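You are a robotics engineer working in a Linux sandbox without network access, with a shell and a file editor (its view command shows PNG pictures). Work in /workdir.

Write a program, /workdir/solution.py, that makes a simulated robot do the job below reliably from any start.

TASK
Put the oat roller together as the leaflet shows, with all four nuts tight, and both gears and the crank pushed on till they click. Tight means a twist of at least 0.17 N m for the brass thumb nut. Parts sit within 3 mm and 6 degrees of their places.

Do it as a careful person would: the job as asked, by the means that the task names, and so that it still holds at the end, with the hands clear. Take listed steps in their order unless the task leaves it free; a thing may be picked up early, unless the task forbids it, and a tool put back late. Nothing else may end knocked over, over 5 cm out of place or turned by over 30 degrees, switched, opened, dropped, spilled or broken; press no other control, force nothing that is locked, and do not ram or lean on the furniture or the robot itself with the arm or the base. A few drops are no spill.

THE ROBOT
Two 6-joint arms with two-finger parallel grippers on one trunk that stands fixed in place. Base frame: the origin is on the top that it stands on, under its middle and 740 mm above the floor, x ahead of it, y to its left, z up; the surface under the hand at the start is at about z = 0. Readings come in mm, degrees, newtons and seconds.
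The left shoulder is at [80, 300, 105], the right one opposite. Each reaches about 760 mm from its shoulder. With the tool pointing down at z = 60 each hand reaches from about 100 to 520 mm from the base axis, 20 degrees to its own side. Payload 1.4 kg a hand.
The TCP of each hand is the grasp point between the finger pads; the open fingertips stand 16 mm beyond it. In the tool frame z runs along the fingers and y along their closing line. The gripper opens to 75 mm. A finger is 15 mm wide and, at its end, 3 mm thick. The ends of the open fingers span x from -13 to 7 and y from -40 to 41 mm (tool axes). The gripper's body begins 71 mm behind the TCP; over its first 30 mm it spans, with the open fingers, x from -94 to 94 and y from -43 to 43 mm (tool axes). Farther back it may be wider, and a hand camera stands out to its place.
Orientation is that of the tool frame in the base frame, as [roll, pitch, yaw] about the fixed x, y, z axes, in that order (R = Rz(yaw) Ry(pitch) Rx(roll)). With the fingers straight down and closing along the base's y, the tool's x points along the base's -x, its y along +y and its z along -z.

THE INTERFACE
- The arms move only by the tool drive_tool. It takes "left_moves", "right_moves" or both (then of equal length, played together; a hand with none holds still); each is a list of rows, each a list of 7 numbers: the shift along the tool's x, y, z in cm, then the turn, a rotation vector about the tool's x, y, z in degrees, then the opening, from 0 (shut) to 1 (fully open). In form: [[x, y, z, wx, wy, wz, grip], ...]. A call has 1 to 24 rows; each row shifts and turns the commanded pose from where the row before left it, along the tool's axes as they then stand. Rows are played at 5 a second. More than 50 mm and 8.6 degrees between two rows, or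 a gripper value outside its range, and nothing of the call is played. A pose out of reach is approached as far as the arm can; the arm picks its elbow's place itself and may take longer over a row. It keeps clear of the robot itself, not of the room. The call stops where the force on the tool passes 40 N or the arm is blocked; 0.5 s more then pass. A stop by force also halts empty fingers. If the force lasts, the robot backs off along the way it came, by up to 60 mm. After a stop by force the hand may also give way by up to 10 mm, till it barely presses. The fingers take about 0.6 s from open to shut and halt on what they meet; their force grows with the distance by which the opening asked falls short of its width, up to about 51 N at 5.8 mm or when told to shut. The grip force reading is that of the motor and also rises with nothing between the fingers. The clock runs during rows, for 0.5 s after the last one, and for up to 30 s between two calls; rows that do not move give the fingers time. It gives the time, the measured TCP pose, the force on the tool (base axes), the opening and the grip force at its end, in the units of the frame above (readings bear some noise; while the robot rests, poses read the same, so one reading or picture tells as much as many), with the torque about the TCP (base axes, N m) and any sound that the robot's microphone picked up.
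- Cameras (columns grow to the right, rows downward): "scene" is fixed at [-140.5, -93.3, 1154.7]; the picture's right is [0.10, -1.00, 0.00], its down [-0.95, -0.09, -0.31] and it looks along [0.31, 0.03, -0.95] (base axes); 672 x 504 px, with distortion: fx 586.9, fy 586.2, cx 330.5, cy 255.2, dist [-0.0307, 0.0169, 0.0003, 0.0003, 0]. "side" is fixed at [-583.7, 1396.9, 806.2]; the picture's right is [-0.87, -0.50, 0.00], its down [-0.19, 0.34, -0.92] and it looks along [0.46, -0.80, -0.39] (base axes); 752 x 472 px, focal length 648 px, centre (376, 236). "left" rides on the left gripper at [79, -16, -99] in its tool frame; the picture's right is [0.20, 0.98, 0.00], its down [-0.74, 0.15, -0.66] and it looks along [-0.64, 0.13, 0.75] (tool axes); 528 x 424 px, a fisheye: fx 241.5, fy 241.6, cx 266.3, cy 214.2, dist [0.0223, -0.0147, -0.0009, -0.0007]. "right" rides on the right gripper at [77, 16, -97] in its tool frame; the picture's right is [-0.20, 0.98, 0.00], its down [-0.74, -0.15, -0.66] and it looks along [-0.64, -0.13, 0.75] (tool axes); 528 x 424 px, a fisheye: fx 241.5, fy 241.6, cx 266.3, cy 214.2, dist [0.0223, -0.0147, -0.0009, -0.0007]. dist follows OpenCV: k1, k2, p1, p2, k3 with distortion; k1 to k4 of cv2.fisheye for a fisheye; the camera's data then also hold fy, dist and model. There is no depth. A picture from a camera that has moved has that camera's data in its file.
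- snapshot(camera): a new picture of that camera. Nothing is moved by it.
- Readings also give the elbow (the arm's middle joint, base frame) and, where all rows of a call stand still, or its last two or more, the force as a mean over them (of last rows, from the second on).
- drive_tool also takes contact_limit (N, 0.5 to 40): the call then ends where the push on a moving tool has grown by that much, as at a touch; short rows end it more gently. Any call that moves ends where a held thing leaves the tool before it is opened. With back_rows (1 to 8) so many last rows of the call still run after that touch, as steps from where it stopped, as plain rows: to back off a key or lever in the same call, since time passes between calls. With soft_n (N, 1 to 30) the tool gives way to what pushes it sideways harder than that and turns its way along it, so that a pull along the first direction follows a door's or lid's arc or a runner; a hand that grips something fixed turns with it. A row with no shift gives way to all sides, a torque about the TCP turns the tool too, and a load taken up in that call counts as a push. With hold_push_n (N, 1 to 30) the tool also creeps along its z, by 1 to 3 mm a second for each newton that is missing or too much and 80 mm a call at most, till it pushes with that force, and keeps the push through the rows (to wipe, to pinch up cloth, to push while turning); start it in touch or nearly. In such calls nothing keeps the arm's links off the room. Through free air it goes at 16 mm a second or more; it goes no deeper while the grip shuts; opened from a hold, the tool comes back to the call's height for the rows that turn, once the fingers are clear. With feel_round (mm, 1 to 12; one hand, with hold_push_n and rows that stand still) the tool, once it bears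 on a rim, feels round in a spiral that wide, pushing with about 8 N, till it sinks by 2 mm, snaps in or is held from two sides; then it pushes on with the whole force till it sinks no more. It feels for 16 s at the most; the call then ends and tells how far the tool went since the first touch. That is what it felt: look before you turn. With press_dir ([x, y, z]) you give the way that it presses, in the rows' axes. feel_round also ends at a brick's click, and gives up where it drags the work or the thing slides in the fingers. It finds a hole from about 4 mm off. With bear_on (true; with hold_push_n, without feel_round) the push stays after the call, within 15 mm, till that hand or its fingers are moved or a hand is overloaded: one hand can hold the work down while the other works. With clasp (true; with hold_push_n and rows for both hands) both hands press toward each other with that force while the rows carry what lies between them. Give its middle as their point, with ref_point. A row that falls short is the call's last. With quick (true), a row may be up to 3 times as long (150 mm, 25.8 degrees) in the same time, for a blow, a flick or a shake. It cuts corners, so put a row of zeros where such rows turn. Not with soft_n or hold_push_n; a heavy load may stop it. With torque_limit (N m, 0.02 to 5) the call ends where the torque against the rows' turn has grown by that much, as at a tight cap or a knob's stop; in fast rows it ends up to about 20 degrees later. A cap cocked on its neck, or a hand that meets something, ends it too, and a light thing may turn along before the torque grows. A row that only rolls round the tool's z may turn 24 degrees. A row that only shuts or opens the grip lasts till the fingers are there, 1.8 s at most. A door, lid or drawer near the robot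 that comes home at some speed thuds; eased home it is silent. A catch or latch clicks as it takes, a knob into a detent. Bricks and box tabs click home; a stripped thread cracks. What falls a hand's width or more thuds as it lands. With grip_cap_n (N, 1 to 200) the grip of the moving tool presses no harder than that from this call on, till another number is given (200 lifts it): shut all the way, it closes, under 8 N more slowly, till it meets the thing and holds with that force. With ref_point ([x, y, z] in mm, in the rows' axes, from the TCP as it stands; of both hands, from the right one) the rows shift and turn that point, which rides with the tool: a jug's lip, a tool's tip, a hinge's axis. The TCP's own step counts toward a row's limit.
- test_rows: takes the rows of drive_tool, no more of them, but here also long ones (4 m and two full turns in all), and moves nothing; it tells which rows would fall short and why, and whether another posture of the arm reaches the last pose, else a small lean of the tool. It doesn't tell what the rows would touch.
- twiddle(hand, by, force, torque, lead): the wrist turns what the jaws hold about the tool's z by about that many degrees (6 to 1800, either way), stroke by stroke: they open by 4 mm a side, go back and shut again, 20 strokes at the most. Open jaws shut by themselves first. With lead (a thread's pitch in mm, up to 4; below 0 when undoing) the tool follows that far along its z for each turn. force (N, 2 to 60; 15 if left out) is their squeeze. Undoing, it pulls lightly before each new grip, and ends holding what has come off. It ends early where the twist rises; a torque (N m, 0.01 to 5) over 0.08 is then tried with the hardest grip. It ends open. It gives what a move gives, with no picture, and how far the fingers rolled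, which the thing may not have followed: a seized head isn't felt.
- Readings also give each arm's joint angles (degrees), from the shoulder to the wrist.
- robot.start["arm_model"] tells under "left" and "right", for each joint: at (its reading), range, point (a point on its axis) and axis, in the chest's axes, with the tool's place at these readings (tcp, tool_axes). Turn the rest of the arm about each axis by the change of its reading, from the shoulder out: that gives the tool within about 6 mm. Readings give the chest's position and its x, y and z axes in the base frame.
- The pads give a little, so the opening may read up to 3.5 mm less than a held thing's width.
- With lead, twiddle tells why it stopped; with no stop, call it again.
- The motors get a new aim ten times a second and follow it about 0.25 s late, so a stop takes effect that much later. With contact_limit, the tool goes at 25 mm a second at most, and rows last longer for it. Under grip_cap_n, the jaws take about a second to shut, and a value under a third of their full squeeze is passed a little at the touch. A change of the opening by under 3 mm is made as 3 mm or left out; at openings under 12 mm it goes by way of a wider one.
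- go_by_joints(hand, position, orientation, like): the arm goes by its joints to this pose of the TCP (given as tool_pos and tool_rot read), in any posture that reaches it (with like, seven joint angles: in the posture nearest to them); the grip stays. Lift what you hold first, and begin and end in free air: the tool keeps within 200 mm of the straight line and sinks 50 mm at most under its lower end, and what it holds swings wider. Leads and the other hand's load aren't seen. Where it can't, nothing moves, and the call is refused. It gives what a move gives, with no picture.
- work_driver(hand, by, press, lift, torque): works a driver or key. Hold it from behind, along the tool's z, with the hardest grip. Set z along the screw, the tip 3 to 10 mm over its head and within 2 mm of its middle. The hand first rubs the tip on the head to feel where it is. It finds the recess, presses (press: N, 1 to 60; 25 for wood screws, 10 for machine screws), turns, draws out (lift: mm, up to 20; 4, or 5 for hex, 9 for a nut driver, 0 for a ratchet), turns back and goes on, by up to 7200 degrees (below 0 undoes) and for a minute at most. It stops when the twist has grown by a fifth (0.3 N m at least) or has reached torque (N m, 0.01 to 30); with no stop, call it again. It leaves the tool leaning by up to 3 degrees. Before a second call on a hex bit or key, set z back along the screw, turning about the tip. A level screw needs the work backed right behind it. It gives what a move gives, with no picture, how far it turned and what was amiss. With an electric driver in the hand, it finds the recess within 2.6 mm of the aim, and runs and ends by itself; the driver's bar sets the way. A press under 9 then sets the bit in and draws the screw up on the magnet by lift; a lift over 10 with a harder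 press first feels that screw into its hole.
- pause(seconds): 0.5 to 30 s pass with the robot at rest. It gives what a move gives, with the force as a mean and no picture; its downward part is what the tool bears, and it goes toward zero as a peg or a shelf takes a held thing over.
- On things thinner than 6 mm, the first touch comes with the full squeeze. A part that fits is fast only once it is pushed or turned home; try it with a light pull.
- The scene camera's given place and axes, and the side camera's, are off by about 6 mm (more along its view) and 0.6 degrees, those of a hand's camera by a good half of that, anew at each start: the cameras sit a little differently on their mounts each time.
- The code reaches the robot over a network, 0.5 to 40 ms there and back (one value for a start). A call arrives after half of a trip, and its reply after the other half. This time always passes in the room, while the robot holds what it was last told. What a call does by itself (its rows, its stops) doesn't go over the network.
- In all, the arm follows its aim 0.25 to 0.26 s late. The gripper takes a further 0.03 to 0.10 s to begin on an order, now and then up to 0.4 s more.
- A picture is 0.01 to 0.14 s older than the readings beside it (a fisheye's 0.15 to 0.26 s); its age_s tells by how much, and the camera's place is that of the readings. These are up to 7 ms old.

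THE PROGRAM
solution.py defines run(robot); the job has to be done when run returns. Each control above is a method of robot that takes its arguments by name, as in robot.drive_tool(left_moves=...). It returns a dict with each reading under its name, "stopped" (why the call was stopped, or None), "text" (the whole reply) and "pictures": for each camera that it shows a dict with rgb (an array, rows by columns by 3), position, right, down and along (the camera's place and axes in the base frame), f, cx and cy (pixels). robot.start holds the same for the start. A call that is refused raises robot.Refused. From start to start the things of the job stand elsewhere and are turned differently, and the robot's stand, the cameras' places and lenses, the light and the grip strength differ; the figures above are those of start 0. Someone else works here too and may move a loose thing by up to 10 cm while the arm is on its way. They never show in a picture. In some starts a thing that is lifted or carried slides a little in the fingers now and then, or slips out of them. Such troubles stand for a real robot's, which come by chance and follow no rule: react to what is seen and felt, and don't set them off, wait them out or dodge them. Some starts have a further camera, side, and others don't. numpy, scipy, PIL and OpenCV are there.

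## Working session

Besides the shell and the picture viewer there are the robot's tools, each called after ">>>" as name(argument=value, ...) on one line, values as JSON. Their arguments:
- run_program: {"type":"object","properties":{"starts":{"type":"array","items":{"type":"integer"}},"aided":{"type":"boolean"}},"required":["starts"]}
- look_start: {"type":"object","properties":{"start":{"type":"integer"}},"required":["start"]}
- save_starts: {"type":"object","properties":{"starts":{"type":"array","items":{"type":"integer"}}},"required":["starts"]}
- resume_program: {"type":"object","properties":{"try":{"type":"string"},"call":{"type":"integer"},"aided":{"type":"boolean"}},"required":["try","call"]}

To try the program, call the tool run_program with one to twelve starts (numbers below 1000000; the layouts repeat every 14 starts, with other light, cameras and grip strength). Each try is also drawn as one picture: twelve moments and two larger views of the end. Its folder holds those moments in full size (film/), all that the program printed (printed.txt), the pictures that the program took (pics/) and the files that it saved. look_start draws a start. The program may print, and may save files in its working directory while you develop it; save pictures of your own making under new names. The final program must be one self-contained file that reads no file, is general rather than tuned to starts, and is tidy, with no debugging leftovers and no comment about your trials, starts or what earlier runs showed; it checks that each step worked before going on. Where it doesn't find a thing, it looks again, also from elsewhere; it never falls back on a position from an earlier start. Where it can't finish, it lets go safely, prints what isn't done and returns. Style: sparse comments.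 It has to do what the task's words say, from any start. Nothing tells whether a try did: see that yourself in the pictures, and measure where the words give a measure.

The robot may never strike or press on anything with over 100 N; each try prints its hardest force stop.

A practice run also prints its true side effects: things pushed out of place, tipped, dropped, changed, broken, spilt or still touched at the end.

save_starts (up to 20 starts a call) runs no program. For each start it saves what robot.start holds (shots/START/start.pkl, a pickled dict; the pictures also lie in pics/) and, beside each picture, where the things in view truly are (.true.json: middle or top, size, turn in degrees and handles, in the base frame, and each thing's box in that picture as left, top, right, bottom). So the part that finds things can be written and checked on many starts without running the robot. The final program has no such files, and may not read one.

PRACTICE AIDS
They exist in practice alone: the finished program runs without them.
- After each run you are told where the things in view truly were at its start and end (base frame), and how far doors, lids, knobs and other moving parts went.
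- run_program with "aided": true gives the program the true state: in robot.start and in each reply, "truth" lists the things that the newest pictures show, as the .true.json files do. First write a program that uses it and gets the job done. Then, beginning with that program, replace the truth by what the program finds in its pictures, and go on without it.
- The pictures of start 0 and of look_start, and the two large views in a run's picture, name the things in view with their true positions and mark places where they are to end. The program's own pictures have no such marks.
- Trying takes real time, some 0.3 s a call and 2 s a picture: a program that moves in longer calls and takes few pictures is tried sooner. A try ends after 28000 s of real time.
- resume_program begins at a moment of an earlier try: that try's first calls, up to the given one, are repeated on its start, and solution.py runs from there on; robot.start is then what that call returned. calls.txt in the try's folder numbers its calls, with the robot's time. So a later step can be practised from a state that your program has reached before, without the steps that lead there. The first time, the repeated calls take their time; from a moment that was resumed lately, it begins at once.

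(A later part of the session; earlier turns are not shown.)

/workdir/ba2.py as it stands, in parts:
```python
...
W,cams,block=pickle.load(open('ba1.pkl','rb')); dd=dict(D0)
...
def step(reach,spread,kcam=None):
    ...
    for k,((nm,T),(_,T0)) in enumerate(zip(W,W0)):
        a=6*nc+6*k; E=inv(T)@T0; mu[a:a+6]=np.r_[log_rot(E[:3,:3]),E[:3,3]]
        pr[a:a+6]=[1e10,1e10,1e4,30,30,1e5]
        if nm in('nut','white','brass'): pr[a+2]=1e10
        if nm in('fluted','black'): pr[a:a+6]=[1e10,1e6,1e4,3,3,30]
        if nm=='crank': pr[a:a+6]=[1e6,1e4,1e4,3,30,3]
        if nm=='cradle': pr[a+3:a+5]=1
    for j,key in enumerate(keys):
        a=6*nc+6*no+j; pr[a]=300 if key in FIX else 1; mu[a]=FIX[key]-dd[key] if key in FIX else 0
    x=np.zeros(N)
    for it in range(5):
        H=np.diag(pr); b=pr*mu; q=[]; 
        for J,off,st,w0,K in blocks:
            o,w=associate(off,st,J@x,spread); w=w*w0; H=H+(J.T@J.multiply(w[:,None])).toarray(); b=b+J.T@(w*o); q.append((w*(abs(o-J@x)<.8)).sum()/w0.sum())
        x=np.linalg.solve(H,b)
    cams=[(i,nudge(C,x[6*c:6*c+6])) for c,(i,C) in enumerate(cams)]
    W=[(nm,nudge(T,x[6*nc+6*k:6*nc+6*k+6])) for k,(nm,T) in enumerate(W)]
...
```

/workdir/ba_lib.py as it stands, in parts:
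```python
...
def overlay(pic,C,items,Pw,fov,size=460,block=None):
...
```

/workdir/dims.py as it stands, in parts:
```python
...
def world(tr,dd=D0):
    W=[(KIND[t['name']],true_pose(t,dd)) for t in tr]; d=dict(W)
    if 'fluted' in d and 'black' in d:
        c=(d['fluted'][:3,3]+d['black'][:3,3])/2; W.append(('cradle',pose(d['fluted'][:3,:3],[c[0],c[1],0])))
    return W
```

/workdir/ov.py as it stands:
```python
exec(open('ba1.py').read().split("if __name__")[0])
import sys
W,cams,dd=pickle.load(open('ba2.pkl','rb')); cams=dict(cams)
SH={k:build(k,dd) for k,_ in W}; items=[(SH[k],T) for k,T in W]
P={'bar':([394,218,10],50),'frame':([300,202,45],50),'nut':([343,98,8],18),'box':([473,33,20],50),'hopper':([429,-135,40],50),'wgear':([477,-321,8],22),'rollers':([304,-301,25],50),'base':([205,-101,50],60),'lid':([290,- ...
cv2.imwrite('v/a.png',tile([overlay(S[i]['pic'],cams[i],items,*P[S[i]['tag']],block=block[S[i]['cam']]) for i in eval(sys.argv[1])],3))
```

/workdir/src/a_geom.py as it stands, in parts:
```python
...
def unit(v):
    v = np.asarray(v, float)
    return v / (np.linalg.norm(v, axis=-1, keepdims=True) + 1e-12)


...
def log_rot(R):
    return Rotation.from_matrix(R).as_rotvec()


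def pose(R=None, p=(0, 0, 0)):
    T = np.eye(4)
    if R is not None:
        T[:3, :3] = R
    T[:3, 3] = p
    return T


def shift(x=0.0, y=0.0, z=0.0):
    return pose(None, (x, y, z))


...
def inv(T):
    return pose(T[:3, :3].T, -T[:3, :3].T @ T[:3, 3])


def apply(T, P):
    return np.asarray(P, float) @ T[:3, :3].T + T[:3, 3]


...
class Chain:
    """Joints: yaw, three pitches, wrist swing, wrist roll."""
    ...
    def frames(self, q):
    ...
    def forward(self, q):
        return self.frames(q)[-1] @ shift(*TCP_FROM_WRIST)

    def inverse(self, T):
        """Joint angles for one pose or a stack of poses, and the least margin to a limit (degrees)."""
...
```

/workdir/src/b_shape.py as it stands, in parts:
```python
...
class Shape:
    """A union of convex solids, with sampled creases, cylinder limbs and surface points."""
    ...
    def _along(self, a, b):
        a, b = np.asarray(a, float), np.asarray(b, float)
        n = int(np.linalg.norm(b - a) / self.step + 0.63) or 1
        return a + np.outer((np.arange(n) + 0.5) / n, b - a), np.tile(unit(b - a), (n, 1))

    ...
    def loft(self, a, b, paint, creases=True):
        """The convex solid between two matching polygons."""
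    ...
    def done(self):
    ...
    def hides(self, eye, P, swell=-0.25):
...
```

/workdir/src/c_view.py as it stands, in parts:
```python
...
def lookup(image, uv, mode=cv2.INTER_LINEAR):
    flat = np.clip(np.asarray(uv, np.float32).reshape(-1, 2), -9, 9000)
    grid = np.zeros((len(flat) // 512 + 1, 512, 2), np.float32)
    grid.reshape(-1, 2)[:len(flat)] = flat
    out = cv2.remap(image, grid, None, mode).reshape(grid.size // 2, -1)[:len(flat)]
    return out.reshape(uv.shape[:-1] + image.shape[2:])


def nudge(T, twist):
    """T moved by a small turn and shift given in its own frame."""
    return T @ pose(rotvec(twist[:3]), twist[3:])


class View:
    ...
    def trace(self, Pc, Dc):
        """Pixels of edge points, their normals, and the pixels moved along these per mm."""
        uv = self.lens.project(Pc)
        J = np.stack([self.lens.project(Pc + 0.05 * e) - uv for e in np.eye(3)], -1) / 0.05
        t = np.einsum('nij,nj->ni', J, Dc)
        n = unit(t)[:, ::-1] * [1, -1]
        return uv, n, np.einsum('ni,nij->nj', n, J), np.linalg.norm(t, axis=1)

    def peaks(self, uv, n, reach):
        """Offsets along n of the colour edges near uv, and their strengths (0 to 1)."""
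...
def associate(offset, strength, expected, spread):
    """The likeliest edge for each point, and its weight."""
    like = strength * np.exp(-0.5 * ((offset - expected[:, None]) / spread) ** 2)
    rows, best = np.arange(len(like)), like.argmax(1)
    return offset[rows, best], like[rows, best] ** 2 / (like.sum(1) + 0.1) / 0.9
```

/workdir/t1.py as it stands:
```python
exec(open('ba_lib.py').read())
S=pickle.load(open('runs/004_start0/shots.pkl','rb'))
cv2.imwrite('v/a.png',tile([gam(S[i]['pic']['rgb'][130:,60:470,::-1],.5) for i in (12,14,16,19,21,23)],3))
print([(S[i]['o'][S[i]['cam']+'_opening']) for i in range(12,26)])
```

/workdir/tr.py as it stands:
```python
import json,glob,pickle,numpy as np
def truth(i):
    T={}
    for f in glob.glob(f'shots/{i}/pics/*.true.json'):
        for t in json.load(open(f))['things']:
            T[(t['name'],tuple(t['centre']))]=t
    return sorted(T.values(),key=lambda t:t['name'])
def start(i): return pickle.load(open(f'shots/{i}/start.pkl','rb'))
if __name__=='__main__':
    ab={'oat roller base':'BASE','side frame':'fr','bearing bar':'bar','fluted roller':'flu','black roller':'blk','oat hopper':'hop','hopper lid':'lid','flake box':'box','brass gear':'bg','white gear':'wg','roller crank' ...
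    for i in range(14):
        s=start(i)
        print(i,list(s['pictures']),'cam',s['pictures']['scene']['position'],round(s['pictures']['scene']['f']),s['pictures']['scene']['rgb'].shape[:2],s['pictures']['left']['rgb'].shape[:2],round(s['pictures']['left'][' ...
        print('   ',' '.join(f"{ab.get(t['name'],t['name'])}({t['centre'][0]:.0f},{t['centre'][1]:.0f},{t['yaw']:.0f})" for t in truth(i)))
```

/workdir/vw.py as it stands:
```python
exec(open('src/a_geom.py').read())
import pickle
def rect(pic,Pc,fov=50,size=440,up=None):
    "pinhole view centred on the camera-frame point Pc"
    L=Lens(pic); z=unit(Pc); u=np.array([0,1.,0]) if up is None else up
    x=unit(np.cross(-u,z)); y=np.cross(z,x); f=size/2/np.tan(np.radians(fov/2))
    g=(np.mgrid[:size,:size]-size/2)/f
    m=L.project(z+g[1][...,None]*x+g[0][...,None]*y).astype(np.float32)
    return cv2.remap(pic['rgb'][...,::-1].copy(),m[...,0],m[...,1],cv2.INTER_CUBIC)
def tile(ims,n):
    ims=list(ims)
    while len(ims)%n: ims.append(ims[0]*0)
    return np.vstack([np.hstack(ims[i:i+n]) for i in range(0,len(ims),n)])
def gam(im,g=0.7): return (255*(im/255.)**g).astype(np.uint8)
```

View /workdir/v/a.png

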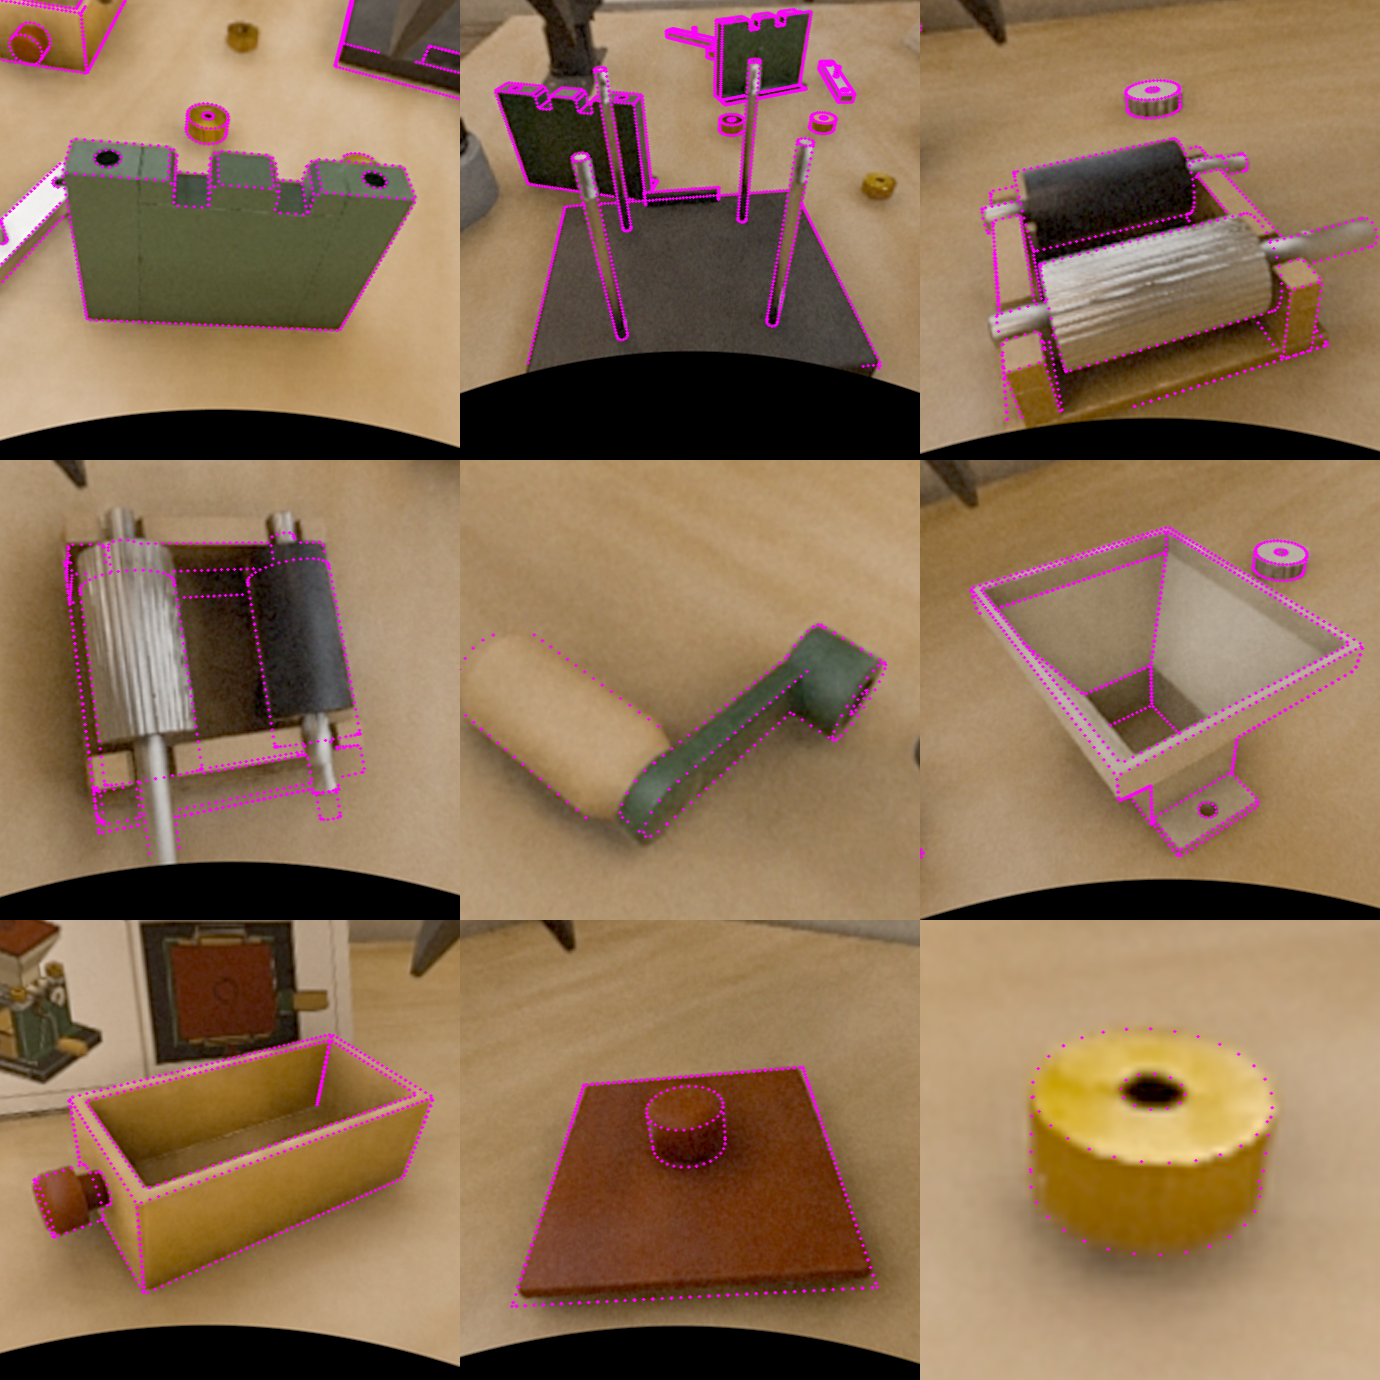

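```bash
cd /workdir; cat > kin1.py <<'E'
exec(open('ba_lib.py').read())
S=pickle.load(open('runs/003_start0/shots.pkl','rb'))
W,cams,dd=pickle.load(open('ba2.pkl','rb'))
bad={32,33,34,35,36,37,38,39,40,44,48,51,52,53,59,58,57,47,49}
MOUNT={'left':pose(np.array([[.2029,-.7385,-.6430],[.9792,.1531,.1331],[0,-.6566,.7542]]),[79,-16.4,-99.5]),'right':pose(np.array([[-.2029,-.7385,-.6430],[.9792,-.1531,-.1331],[0,-.6566,.7542]]),[79,16.4,-99.5])}
def grav(c,q,x=-30,zc=-95):
    F=c.frames(q); T=c.forward(q)
    ax=[F[0][:3,2]*c.sign,F[1][:3,1],F[2][:3,1],F[3][:3,1],F[4][:3,0]*c.sign,F[5][:3,2]*c.sign]
    ms=[(1,apply(F[1],[0,0,132]),1.2),(2,apply(F[2],[-50,0,120]),1.0),(3,apply(F[3],[40,0,50]),.45),(4,apply(F[4],[0,0,30]),.4),(5,apply(T,[x,0,zc]),.6)]
    return np.array([sum(np.cross(p-F[j][:3,3],[0,0,-9.81e-3*m])@ax[j] for l,p,m in ms if l>=j) for j in range(6)])
if __name__=='__main__':
  for s in('left','right'):
    c=Chain(s); D=[(i,C,np.delete(S[i]['o'][s+'_joint angles'],2)) for i,C in cams if S[i]['cam']==s and i not in bad]
    def res(x):
        M=nudge(MOUNT[s],np.r_[np.radians(x[:3]),x[3:6]]); r=[]
        for i,C,q in D:
            t=grav(c,q); E=inv(c.forward(q+x[6:12]+x[12:18]*t)@M)@C; r+=[*np.degrees(log_rot(E[:3,:3]))*4,*E[:3,3]]
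        return np.r_[r,x[:3]*2,x[3:6]*.3,x[6:]*.1]
    r=least_squares(res,np.zeros(18),loss='soft_l1'); x=r.x; print(s,x.round(2)); print(r.fun[:-18].reshape(-1,6).std(0).round(2))
    M=nudge(MOUNT[s],np.r_[np.radians(x[:3]),x[3:6]])
    for i,C,q in D: print(i,q.round(),(c.inverse(C@inv(M))[0]-q).round(2),grav(c,q)[1:].round(2))
E
python3 kin1.py
```

```text
Traceback (most recent call last):
  File "/workdir/kin1.py", line 19, in <module>
    r=least_squares(res,np.zeros(18),loss='soft_l1'); x=r.x; print(s,x.round(2)); print(r.fun[:-18].reshape(-1,6).std(0).round(2))
  File "/workdir/kin1.py", line 15, in res
    M=nudge(MOUNT[s],np.r_[np.radians(x[:3]),x[3:6]]); r=[]
      ^^^^^
NameError: name 'nudge' is not defined
```

```bash
cd /workdir; sed -i "1s/.*/exec(open('ba_lib.py').read()); exec(open('src\/c_view.py').read()); np.set_printoptions(suppress=True,linewidth=200)/" kin1.py; python3 kin1.py
```

```text
left [-0.21  0.34  0.52 -2.2   3.2  -4.57  1.91 -2.51  5.03 -2.65  3.37  0.42 -0.    0.15 -0.63  0.96  0.17  0.44]
[0.9  0.86 1.37 1.53 0.93 1.56]
10 [14. 25. 87. 58. 90.  0.] [ 1.62 -1.88  2.65 -2.99  2.99  0.26] [ 8.2   4.82 -0.    0.   -0.  ]
11 [ 14.  -7. 128.  19.  90.   0.] [ 1.7  -1.81  1.67 -2.07  3.28  0.17] [ 4.46  5.43  0.75  0.   -0.  ]
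12 [ 23.  15. 100.  58. 124.  66.] [ 1.6  -1.84  2.4  -2.71  3.01  0.34] [ 6.78  4.78 -0.02 -0.24  0.01]
13 [  5.  15. 100.  57.  56. -66.] [ 1.53 -1.69  2.07 -2.67  3.24  0.28] [ 6.78  4.78 -0.01  0.24 -0.01]
14 [ -4.   2. 120.  43.  85.  83.] [ 1.49 -2.46  2.89 -3.2   3.02  0.17] [ 5.14  4.84  0.18  0.12 -0.02]
15 [22.  4. 97. 68. 90.  0.] [ 1.98 -1.7   2.01 -2.57  3.14  0.72] [ 5.46  4.84 -0.    0.   -0.  ]
16 [ 23. -33. 131.  42.  90.   0.] [ 2.74 -1.96  1.2  -1.57  4.12  0.92] [ 1.31  5.56  0.75 -0.    0.  ]
17 [ 36.  -4. 106.  73. 125.  72.] [ 2.71 -1.48  1.5  -1.63  3.53  1.4 ] [ 4.18  4.75 -0.09 -0.24  0.01]
18 [  8.  -4. 106.  73.  55. -72.] [ 2.03 -1.94  1.85 -2.6   3.38  0.9 ] [ 4.2   4.75 -0.09  0.24 -0.01]
19 [ -4. -19. 123.  62.  83.  75.] [ 1.74 -2.85  2.26 -2.3   3.21  0.42] [ 2.43  4.99  0.14  0.14 -0.02]
20 [ 22. -45. 141.  34.  90.   0.] [ 3.17 -1.91  0.86 -1.17  4.69  0.92] [ 0.12  5.74  0.97  0.   -0.  ]
21 [36. 27. 87. 56. 90.  0.] [ 1.96 -1.18  2.15 -3.17  3.39  0.55] [ 8.37  4.81 -0.    0.   -0.  ]
22 [ 36.  -4. 128.  16.  90.   0.] [ 2.19 -1.    1.29 -2.38  3.92  0.28] [ 4.84  5.35  0.75 -0.    0.  ]
23 [ 43.  16. 101.  54. 124.  64.] [ 2.23 -1.07  1.74 -2.42  3.56  0.68] [ 6.95  4.77  0.01 -0.23  0.01]
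24 [33. 20. 92. 28. 90.  0.] [ 2.17 -0.52  0.67 -1.64  3.88  0.12] [ 8.25  5.58  0.75 -0.    0.  ]
25 [21. 30. 77. 58. 87. 88.] [ 2.07 -2.04  3.48 -3.9   3.82  0.43] [ 9.04  5.05  0.2   0.11 -0.02]
right [ -0.2   -0.19  -0.25   0.67  -1.08  -5.05   1.14  -3.41   1.44  -2.31   0.86  -3.28   0.     0.1    0.08   0.58   1.56 -10.12]
[5.26 3.65 3.37 5.01 6.58 5.56]
26 [24. 42. 45. 83. 90.  0.] [ 1.22 -5.62  8.67 -6.21  0.75 -3.09] [ 9.84  4.58  0.01  0.   -0.  ]
27 [ 24.   1. 107.  33.  90.   0.] [ 1.4  -3.54  3.08 -2.61  1.3  -3.07] [ 5.68  5.6   0.75  0.   -0.  ]
28 [ 15.  28.  68.  77.  56. -67.] [ 0.6  -3.8   5.23 -4.81  0.87 -3.64] [ 8.46  4.75 -0.03  0.24 -0.01]
29 [ 33.  27.  69.  76. 124.  67.] [ 1.97 -2.74  3.65 -2.97  0.75 -1.78] [ 8.4   4.76 -0.02 -0.24  0.01]
30 [ 39.  11.  96.  59.  94. -85.] [ 1.53 -2.19  1.72 -2.56  1.46 -2.59] [ 6.49  5.04  0.18 -0.12  0.02]
31 [ 24. -14. 131.   9.  90.   0.] [ 1.81 -3.54  2.32 -1.68  1.64 -3.14] [ 3.86  5.84  1.07 -0.    0.  ]
41 [ 54. -19. 110.  64.  90.  -0.] [ 4.   -2.05  0.8  -1.71  2.56 -0.53] [ 2.47  5.08  0.39  0.   -0.  ]
42 [ 54. -40. 127.  53.  90.  -0.] [ 6.1  -2.49  0.43 -1.01  4.61  0.34] [ 0.27  5.33  0.75  0.   -0.  ]
43 [ 31. -26. 118.  67.  55. -56.] [ 2.22 -3.53  1.6  -2.7   1.66 -1.96] [ 1.52  5.01  0.3   0.24 -0.  ]
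45 [ 97. -40. 133.  64. 110. -61.] [ 6.36  1.56 -1.44 -0.64  3.69  1.89] [ 0.05  5.09  0.36 -0.23  0.04]
46 [ 11. -40. 133.  64.  70.  61.] [ 3.95 -4.75  0.7  -0.78  2.26 -0.5 ] [ 0.06  5.09  0.36  0.23 -0.04]
50 [-28.   4. 109.  61. 124.  69.] [-1.31 -3.88  3.79 -4.66 -1.59 -6.07] [ 5.34  4.76 -0.05 -0.24  0.01]
54 [-49.  -8. 127.  72. 124.  79.] [-2.93 -3.62  2.92 -5.91 -0.72 -9.1 ] [ 3.12  4.28 -0.46 -0.22  0.02]
55 [-34. -22. 138.  64.  90. -68.] [-4.08 -3.42  1.64 -1.75 -0.46 -8.47] [ 1.62  4.56 -0.21 -0.08 -0.  ]
56 [-96. -22. 138.  64.  90.  68.] [ 0.91 -8.79  3.35 -3.91  3.88 -3.6 ] [ 1.67  4.57 -0.21  0.08 -0.  ]
```

```bash
cd /workdir; cat > kin2.py <<'E'
exec(open('kin1.py').read().split("if __name__")[0])
def fk(c,q,x,s):
    t=grav(c,q)
    B=shift(*c.foot)@shift(z=-104.8); B=nudge(B,np.r_[np.radians(x[18:21]),x[21:24]])@inv(B)
    return B@c.forward(q+x[6:12]+x[12:18]*t+x[24:30]*(q-[0,10,100,60,90,0])/100)@nudge(MOUNT[s],np.r_[np.radians(x[:3]),x[3:6]])
for s in('left','right'):
  c=Chain(s); D=[(i,C,np.delete(S[i]['o'][s+'_joint angles'],2)) for i,C in cams if S[i]['cam']==s and i not in bad]
  for name,pb,pc,pg in (('base',.1,1e3,1e3),('base+comp',.1,.5,1e3),('base+gain',.1,1e3,.3),('all',.1,.5,.3)):
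    def res(x):
        r=[]
        for i,C,q in D:
            E=inv(fk(c,q,x,s))@C; r+=[*np.degrees(log_rot(E[:3,:3]))*4,*E[:3,3]]
        return np.r_[r,x[:3]*2,x[3:6]*.3,x[6:12]*.1,x[12:18]*pc,x[18:24]*pb*np.array([1,1,1e3,1,1,1]),x[24:]*pg]
    r=least_squares(res,np.zeros(30),loss='cauchy',f_scale=1.5); x=r.x; e=r.fun[:-30].reshape(-1,6)
    print(s,name,round(r.cost,1),*x.reshape(5,6).round(1)); print('   ',np.median(abs(e),0).round(2))
    if name=='base+comp': print({d[0]:round(float(np.linalg.norm(v)),1) for d,v in zip(D,e)})
W0=world(list({ (t['name'],tuple(t['centre'])):t for x in S for t in x['truth']}.values()))
for (k,T),(_,T0) in zip(W,W0): E=inv(T0)@T; print(k,E[:3,3].round(1),np.degrees(log_rot(E[:3,:3])).round(1),end='; ')
E
python3 kin2.py
```

```text
left base 12.5 [-0.   0.1  0.2 -1.2  2.1 -3.3] [ 1.   0.4  0.2 -2.1  3.1 -0.4] [0. 0. 0. 0. 0. 0.] [ 0.1 -0.8 -0.  -7.2 -2.7 -0.2] [ 0.  0. -0. -0. -0. -0.]
    [0.31 0.28 0.32 0.25 0.26 0.35]
left base+comp 9.1 [-0.1  0.1  0.2 -1.1  1.1 -2.5] [ 1.   0.4  0.3 -2.1  3.1 -0.4] [-0.   0.1  0.   0.3  1.3  0.6] [-0.2 -1.3 -0.  -5.5 -3.5  0.6] [ 0.  0.  0.  0. -0. -0.]
    [0.23 0.34 0.26 0.27 0.25 0.26]
{10: 0.9, 11: 0.4, 12: 1.4, 13: 1.5, 14: 0.8, 15: 0.8, 16: 0.7, 17: 0.5, 18: 1.0, 19: 0.6, 20: 0.5, 21: 1.0, 22: 0.9, 23: 0.6, 24: 2.5, 25: 1.3}
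left base+gain 8.5 [-0.1  0.1  0.2 -1.1  1.  -2.6] [ 1.   0.7  0.1 -2.   3.1 -0.3] [0. 0. 0. 0. 0. 0.] [-0.1 -1.1 -0.  -6.  -3.2  0.1] [ 0.1  0.6  0.2 -0.5 -0.9 -0.2]
    [0.35 0.12 0.22 0.24 0.19 0.23]
left all 7.5 [-0.1  0.1  0.2 -1.1  0.7 -2.4] [ 0.9  0.4  0.7 -2.3  3.1 -0.3] [-0.   0.  -0.   0.6  0.6  0.7] [-0.2 -1.2 -0.  -5.2 -3.6  1.9] [ 0.3  0.4  0.2  0.4 -0.5 -0.2]
    [0.28 0.16 0.2  0.24 0.18 0.26]
right base 54.9 [ 0.1 -0.2 -0.2 -0.4 -3.6 -7.7] [ 0.2  0.5  0.1 -3.5  0.3 -3.9] [0. 0. 0. 0. 0. 0.] [  0.1  -0.7   0.  -13.9   0.5   3.1] [-0.  0. -0. -0. -0. -0.]
    [0.72 0.51 0.52 0.45 0.4  0.44]
right base+comp 48.9 [ 0.  -0.1 -0.1 -0.4 -4.5 -6.6] [ 0.2  0.3 -0.  -3.3  0.5 -3.9] [-0.   0.1  0.   0.5  1.   0.4] [  0.3  -1.    0.  -12.9   1.5   3.4] [-0. -0.  0.  0. -0. -0.]
    [0.33 0.37 0.42 0.37 0.44 0.23]
{26: 1.4, 27: 0.6, 28: 0.3, 29: 1.6, 30: 0.9, 31: 1.0, 41: 1.8, 42: 1.6, 43: 1.6, 45: 1.0, 46: 1.1, 50: 3.4, 54: 4.6, 55: 2.6, 56: 37.8}
right base+gain 48.5 [-0.  -0.2 -0.1 -0.6 -4.8 -6.3] [ 0.4  0.7 -0.  -3.2  0.3 -3.8] [ 0.  0.  0.  0.  0. -0.] [  0.1  -1.    0.  -13.3  -0.    3.8] [-0.5  0.6  0.  -0.8 -0.8  0.1]
    [0.44 0.3  0.57 0.45 0.72 0.39]
right all 46.2 [-0.  -0.1 -0.1 -0.3 -4.8 -6.2] [ 0.4 -0.2  0.2 -3.7  0.5 -4. ] [ 0.   0.2  0.   0.8  0.7 -0.5] [  0.3  -1.    0.  -13.7   1.2   4.9] [-0.5 -1.1  0.2  0.7 -0.6 -0. ]
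    [0.54 0.3  0.34 0.48 0.36 0.52]
base [-0.6  0.5  0. ] [-0.  0. -0.]; frame [-0.8  0.3  0. ] [ 0.  -0.  -0.4]; bar [ 0.5 -0.2 -0. ] [-0.  -0.  -0.3]; frame [-0.3  0.1 -0. ] [-0.  -0.  -0.2]; bar [-0.1  0.   0. ] [0.  0.  0.2]; fluted [ 1.8 -0.3  0.2] [-0.  -0.  -0.5]; black [-0.9 -0.2 -0.5] [-0.   0.  -0.4]; hopper [0.1 0.5 0. ] [-0.   0.   0.1]; lid [ 0.3  0.2 -0. ] [-0.   0.  -0.2]; box [-0.3 -0.3 -0. ] [ 0.   0.  -0.7]; brass [-0.6 -0.2 -0. ] [ 0. -0.  0.]; white [-0.   0.1  0. ] [ 0.  0. -0.]; crank [ 2.3 -0.3 -0. ] [-0.  -0.5 -0.3]; nut [-0.  -0.4 -0. ] [0. 0. 0.]; nut [ 0.1  0.2 -0. ] [-0. -0.  0.]; nut [-0.1  0.2 -0. ] [-0. -0. -0.]; cradle [ 0.5 -1.3 -0. ] [ 0.  -0.  -0.4]; 
```

```bash
cd /workdir
cat > kin3.py <<'E'
exec(open('kin2.py').read().split("for s in('left','right'):\n  c=Chain(s); D=")[0])
bad|={56}; new=[]
for s in('left','right'):
    c=Chain(s); A=[(i,C,np.delete(S[i]['o'][s+'_joint angles'],2)) for i,C in cams if S[i]['cam']==s]; D=[a for a in A if a[0] not in bad]
    def res(x):
        r=[]
        for i,C,q in D:
            E=inv(fk(c,q,x,s))@C; r+=[*np.degrees(log_rot(E[:3,:3]))*4,*E[:3,3]]
        return np.r_[r,x[:3]*2,x[3:6]*.3,x[6:12]*.1,x[12:18]*2,x[18:24]*.1*np.array([1,1,1e3,1,1,1]),x[24:]*1e3]
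    x=least_squares(res,np.zeros(30),loss='cauchy',f_scale=1.5).x
    new+=[(i,fk(c,q,x,s) if i in bad else C) for i,C,q in A]
pickle.dump((W,new,dd),open('ba2.pkl','wb'))
E
python3 kin3.py; sed -i "s/^FIX={/FIX={'f_fh':6,'cr_ph':4,'st_y0':59.5,'l_z0':6,/; s/a=6\*nc+6\*no+j; pr\[a\]=300/a=6*nc+6*no+j; pr[a]=3000/" ba2.py
python3 ba2.py "[(5,2),(4,1.5),(3,1),(3,.8),(3,.7)]" f_fh=6 cr_ph=4 st_y0=59.5 st_y1=65.5 l_z0=6 l_z1=11 | tail -5
sed -i 's/^P={/ZOOM=1\nP={/' ov.py
cat > ov2.py <<'E'
exec(open('ov.py').read().split("ZOOM")[0])
Wd=dict(W[::-1]); o=[]
for i,k,p,fov,ov in eval(sys.argv[1]):
    o.append(overlay(S[i]['pic'],cams[i],items if ov else [],apply(Wd[k],p),fov,340,block=block[S[i]['cam']]))
cv2.imwrite('v/a.png',tile(o,4))
E
python3 ov2.py "[(17,'frame',[10,0,30],40,1),(12,'frame',[15,-45,5],20,1),(43,'base',[0,62,22],22,1),(45,'base',[0,62,22],22,1),(37,'fluted',[55,0,0],22,1),(39,'black',[48,0,0],18,1),(38,'cradle',[-40,0,20],45,1),(37,'cradle',[30,0,15],45,1),(48,'lid',[0,0,10],48,1),(56,'crank',[15,0,-25],35,1),(52,'crank',[15,0,-25],35,1),(41,'base',[39,-42,118],16,0)]"
```

```text
[0.59 0.56 0.68 0.57 0.63 0.68 0.68 0.67 0.66 0.77 0.67 0.66 0.6  0.67
 0.56 0.71 0.63 0.61 0.57 0.62 0.56 0.59 0.57 0.57 0.57 0.56 0.58 0.55
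 0.54 0.56 0.54 0.6  0.58 0.6  0.61 0.64 0.57 0.66 0.6  0.56 0.52 0.55
 0.61 0.43 0.55 0.51 0.66 0.54 0.55 0.51]
{'b_x': 85.0, 'b_y': 72.0, 'b_h': 18.7, 's_x': 39.2, 's_y': 42.2, 's_r': 2.9, 's_top': 124.0, 'st_x': 25.7, 'st_y0': 59.5, 'st_y1': 66.6, 'st_h': 30.0, 'f_t': 7.8, 'f_l': 54.0, 'f_h': 82.0, 'f_fl': 21.8, 'f_fh': 6.0, 'f_hr': 3.9, 'f_hy': 42.1, 'n_c': 16.1, 'n_w': 5.5, 'n_z': 71.6, 'n_ch': 2.1, 'r_w': 8.0, 'r_l': 54.0, 'r_h': 9.7, 'r_hr': 3.8, 'r_hy': 42.1, 'r_pr': 2.0, 'r_ph': 21.0, 'nu_r': 11.7, 'nu_h': 15.0, 'nu_z': 4.2, 'nu_hr': 3.1, 'wg_r': 17.7, 'wg_hr': 3.8, 'bg_r': 14.7, 'bg_hr': 5.0, 'g_h': 12.0, 'ro_r': 15.5, 'ro_l': 30.0, 'ro_sr': 4.9, 'ro_a': 46.1, 'fl_b': 72.0, 'fl_r': 4.9, 'bl_b': 58.1, 'bl_m': 47.9, 'bl_r': 4.0, 'c_r': 10.7, 'c_l': 16.8, 'c_a0': 11.3, 'c_w': 6.5, 'c_d': 54.8, 'c_hr': 11.0, 'c_h1': 61.0, 'c_br': 10.6, 'h_x': 54.0, 'h_y': 46.0, 'h_top': 76.0, 'h_rim': 65.7, 'h_nx': 30.0, 'h_ny': 20.6, 'h_nz': 26.2, 'h_tx': 47.2, 'h_ty': 19.9, 'h_th': 4.6, 'h_hx': 39.0, 'h_hr': 3.6, 'h_w': 2.9, 'l_x': 56.0, 'l_y': 48.0, 'l_z0': 6.0, 'l_z1': 10.7, 'l_kr': 12.5, 'l_k0': 14.9, 'l_k1': 33.0, 'x_x': 28.9, 'x_y': 58.4, 'x_h': 40.0, 'x_w': 4.4, 'x_kr': 9.4, 'x_k0': 62.5, 'x_k1': 77.5, 'x_kz': 21.8, 'x_sr': 5.5, 'cr_x0': 34.1, 'cr_x1': 44.0, 'cr_y': 47.9, 'cr_h': 29.5, 'cr_n': 7.4, 'cr_px': 49.7, 'cr_ph': 4.0, 'cr_c': 30.1}
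['base', 'frame', 'bar', 'frame', 'bar', 'fluted', 'black', 'hopper', 'lid', 'box', 'brass', 'white', 'crank', 'nut', 'nut', 'nut', 'cradle']
```

View /workdir/v/a.png

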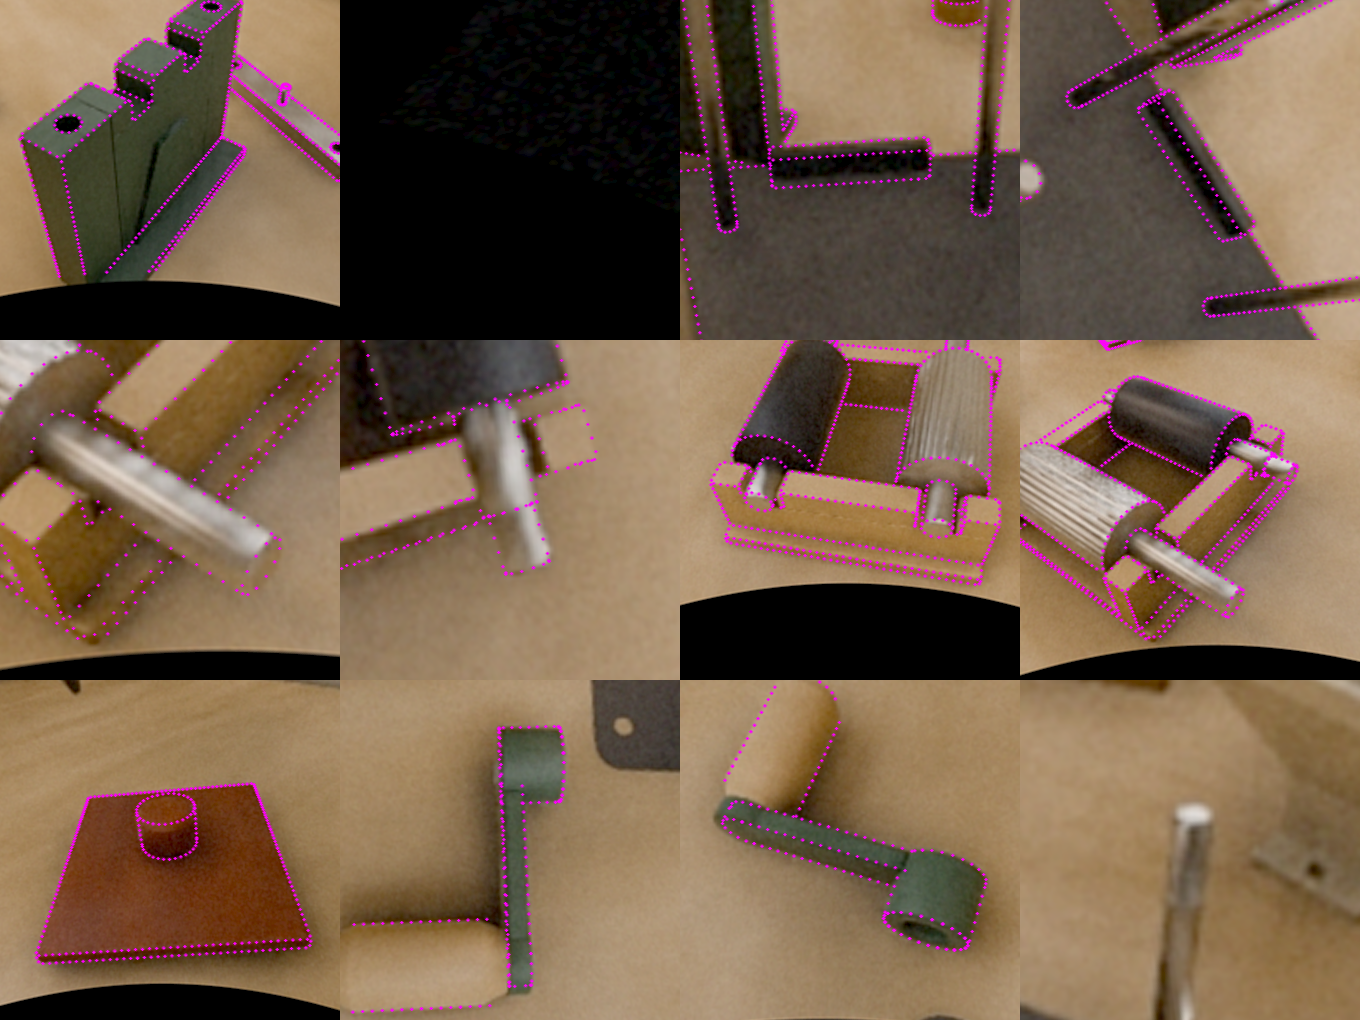

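```bash
cd /workdir
cat > fing.py <<'E'
exec(open('kin1.py').read().split("if __name__")[0])
S4=pickle.load(open('runs/004_start0/shots.pkl','rb'))
def fingers(p,op,step=1.5):
    s=Shape(step); p=p.reshape(-1,6)
    for sg in(-1,1):
        sec=[[(xf,sg*(op/2+yi),z),(xf,sg*(op/2+yo),z),(xb,sg*(op/2+yb),z),(xb,sg*(op/2+yi),z)] for z,xf,xb,yi,yo,yb in p]
        for a,b in zip(sec,sec[1:]):
            s.loft(a,b,'dark',False); s.lines+=[s._along(u,v) for u,v in zip(a,b)]
        s.lines+=[s._along(sec[0][k],sec[0][k-1]) for k in range(4)]
    s.marks=s.lines; s.lines=s.lines[:1]
    return s.done()
P0=np.array([[16,6,-7,0,2,2],[0,7,-22,0,6,5],[-25,7,-46,1,14,11],[-55,7,-80,2,25,20]],float).ravel()
D=[(S4[i]['cam']+'0',S4[i]['cam'],S4[i]['pic'],S4[i]['o'][S4[i]['cam']+'_opening']) for i in (12,13,14,15,16,19,20,21,22,23)]
for i in range(1,14):
    for s in('left','right'): D.append((s+str(i),s,start(i)['pictures'][s],75.))
keys=sorted({d[0] for d in D}); M={k:MOUNT['left' if k[0]=='l' else 'right'].copy() for k in keys}
V=[View(d[2]) for d in D]
def sil(sh,v,C):
    eye=C[:3,3]; P=sh.point; Pc=apply(inv(C),P); uv,n,g,ln=v.trace(Pc,sh.along@C[:3,:3]); d=unit(g@C[:3,:3].T)
    a=sh.hides(eye,eye+(P+.7*d-eye)*3,0); b=sh.hides(eye,eye+(P-.7*d-eye)*3,0)
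    i=np.flatnonzero((a!=b)&(uv[:,1]<262)); sg=np.where(a,-1,1)[i,None]
    return i,Pc[i],uv[i],n[i]*sg,g[i]*sg,ln[i]
p=P0.copy()
for rnd,(reach,spread) in enumerate([(12,6)]*3+[(8,4)]*3+[(5,2)]*4+[(3,1)]*4):
    N=6*len(keys)+len(p); B=[]
    sh0=fingers(p,0); dP=[(fingers(p+1e-6*e,0).point-sh0.point)/1e-6 for e in np.eye(len(p))]
    for (k,s,pic,op),v in zip(D,V):
        sh=fingers(p,op); C=M[k]; i,Pc,uv,n,g,ln=sil(sh,v,C); off,st=v.peaks(uv,n,reach)
        pos=uv[:,None]+off[...,None]*n[:,None]; lum=v.soft.mean(2)
        a,b=lookup(lum,pos-2*n[:,None]),lookup(lum,pos+2*n[:,None]); st=st*(b>a*1.3)*(a<110)
        J=np.zeros((len(i),N)); c=6*keys.index(k); J[:,c:c+6]=-np.c_[np.cross(Pc,g),g]
        for j in range(len(p)): J[:,6*len(keys)+j]=(dP[j][i]*(g@C[:3,:3].T)).sum(1)
        B.append((J,off,st,np.minimum(ln*1.5/2,1)))
    pr=np.r_[np.tile([1/.005**2]*3+[1/2.**2]*3,len(keys)),np.tile([100,.3,.1,.5,.1,.1],4)]; pr[6*len(keys)]=3; pr[6*len(keys)+3]=3
    mu=np.concatenate([np.r_[log_rot((inv(M[k])@MOUNT['left' if k[0]=='l' else 'right'])[:3,:3]),(inv(M[k])@MOUNT['left' if k[0]=='l' else 'right'])[:3,3]] for k in keys]+[P0-p])
    x=np.zeros(N)
    for it in range(4):
        H=np.diag(pr); b=pr*mu; q=[]
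        for J,off,st,w0 in B:
            o,w=associate(off,st,J@x,spread); w=w*w0*.5; H=H+J.T@(J*w[:,None]); b=b+J.T@(w*o); q.append(((w>.1)*w0*(abs(o-J@x)<.6)).sum()/w0.sum())
        x=np.linalg.solve(H,b)
    for j,k in enumerate(keys): M[k]=nudge(M[k],x[6*j:6*j+6])
    p=p+x[6*len(keys):]
print(np.round(q,2)); print(p.reshape(-1,6).round(1))
E=np.array([np.r_[np.degrees(log_rot((e:=inv(MOUNT['left' if k[0]=='l' else 'right'])@M[k])[:3,:3])),e[:3,3]] for k in keys]); print(E.mean(0).round(2),E.std(0).round(2)); print(E[keys.index('left0')].round(1),E[keys.index('right0')].round(1))
o=[]
for j in (0,2,4,5,7,12):
    k,s,pic,op=D[j]; im=gam(cv2.resize(pic['rgb'][165:285,150:385,::-1],None,fx=3,fy=3,interpolation=cv2.INTER_CUBIC),.5)
    for u in sil(fingers(p,op),V[j],M[k])[2]: cv2.circle(im,tuple((((u-[150,165])*3+1)*8).astype(int)),7,(255,0,255),-1,cv2.LINE_AA,3)
    o.append(im)
cv2.imwrite('v/a.png',tile(o,2))
E
time python3 fing.py
```

```text
Traceback (most recent call last):
  File "/workdir/fing.py", line 32, in <module>
    for j in range(len(p)): J[:,6*len(keys)+j]=(dP[j][i]*(g@C[:3,:3].T)).sum(1)
                                                ~~~~~^^^
IndexError: index 512 is out of bounds for axis 0 with size 512

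real	0m2.528s
user	0m1.594s
sys	0m0.603s
```

View /workdir/v/a.png

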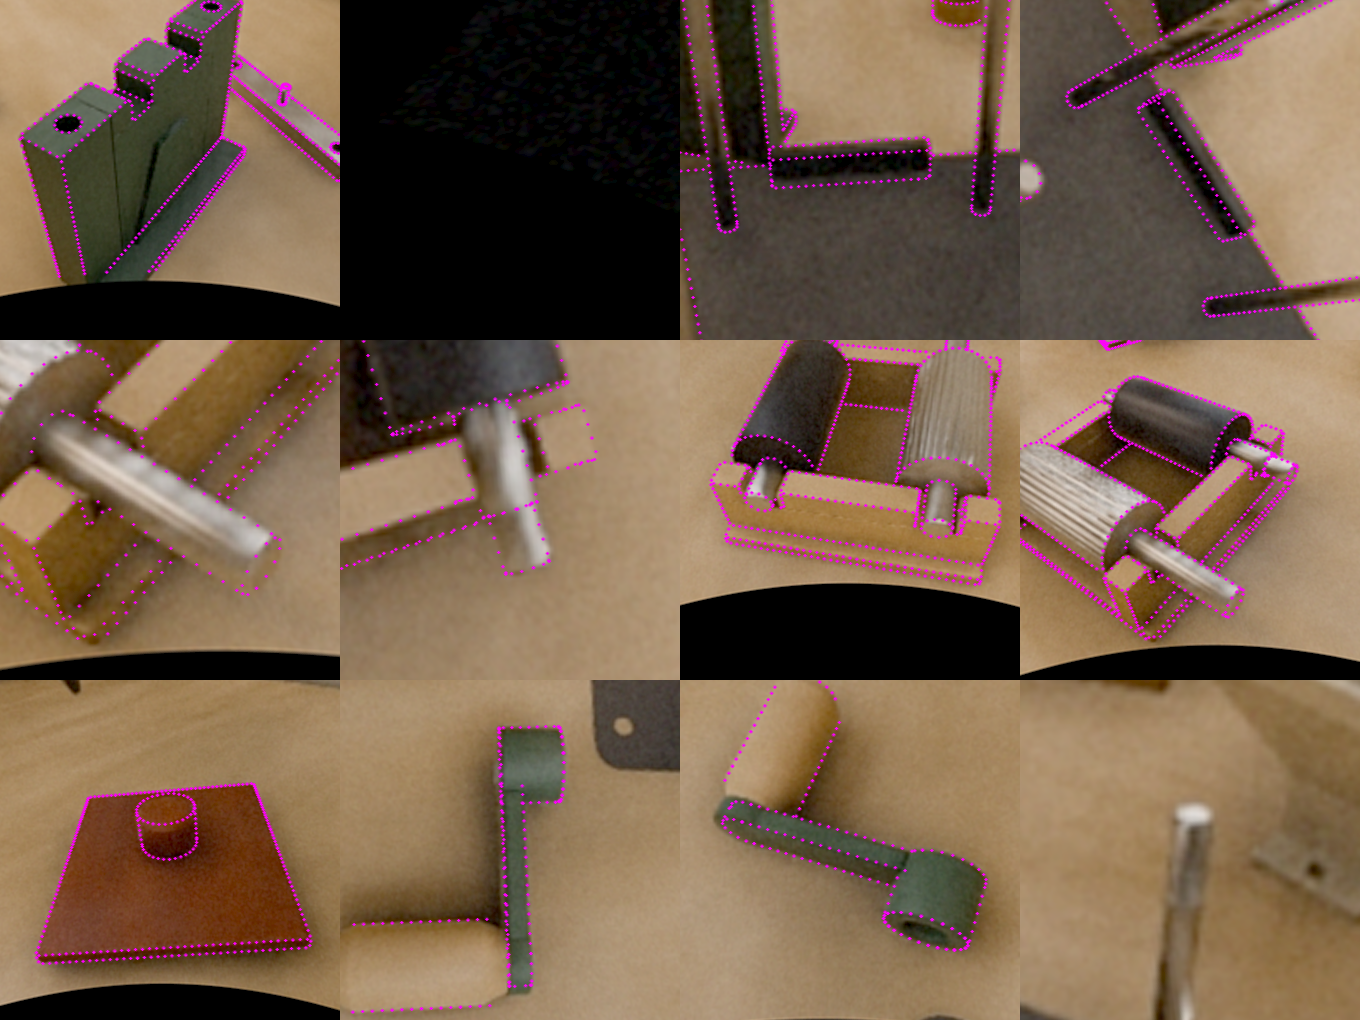

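```bash
cd /workdir; python3 - <<'E'
s=open('fing.py').read()
s=s.replace("    return s.done()\n","    s.done(); s.point,s.along=(np.vstack(x) for x in zip(*s.marks)); return s\n")
open('fing.py','w').write(s)
E
rm v/a.png; time python3 fing.py
```

```text
[0.89 0.88 0.88 0.8  0.22 0.78 0.77 0.72 0.57 0.15 0.9  0.87 0.79 0.78 0.75 0.86 0.6  0.82 0.56 0.85 0.88 0.75 0.85 0.82 0.81 0.61 0.81 0.85 0.85 0.82 0.81 0.49 0.9  0.82 0.65 0.87]
[[ 15.8   5.4  -4.4  -0.1   2.9  -0.2]
 [ -0.1   5.3 -18.7  -0.1   5.1  -0.1]
 [-24.9   7.2 -41.3   1.6  11.    1.5]
 [-55.    5.1 -80.    3.1  27.9  20. ]]
[ 0.    0.03  0.05 -0.25 -0.12  0.03] [0.1  0.1  0.15 1.41 1.73 4.45]
[ 0.1 -0.1  0.2 -0.8  2.1 -1.8] [ 0.2  0.2 -0.1 -0.9 -2.1 -7. ]
real	0m9.649s
user	0m11.359s
sys	0m0.488s
```

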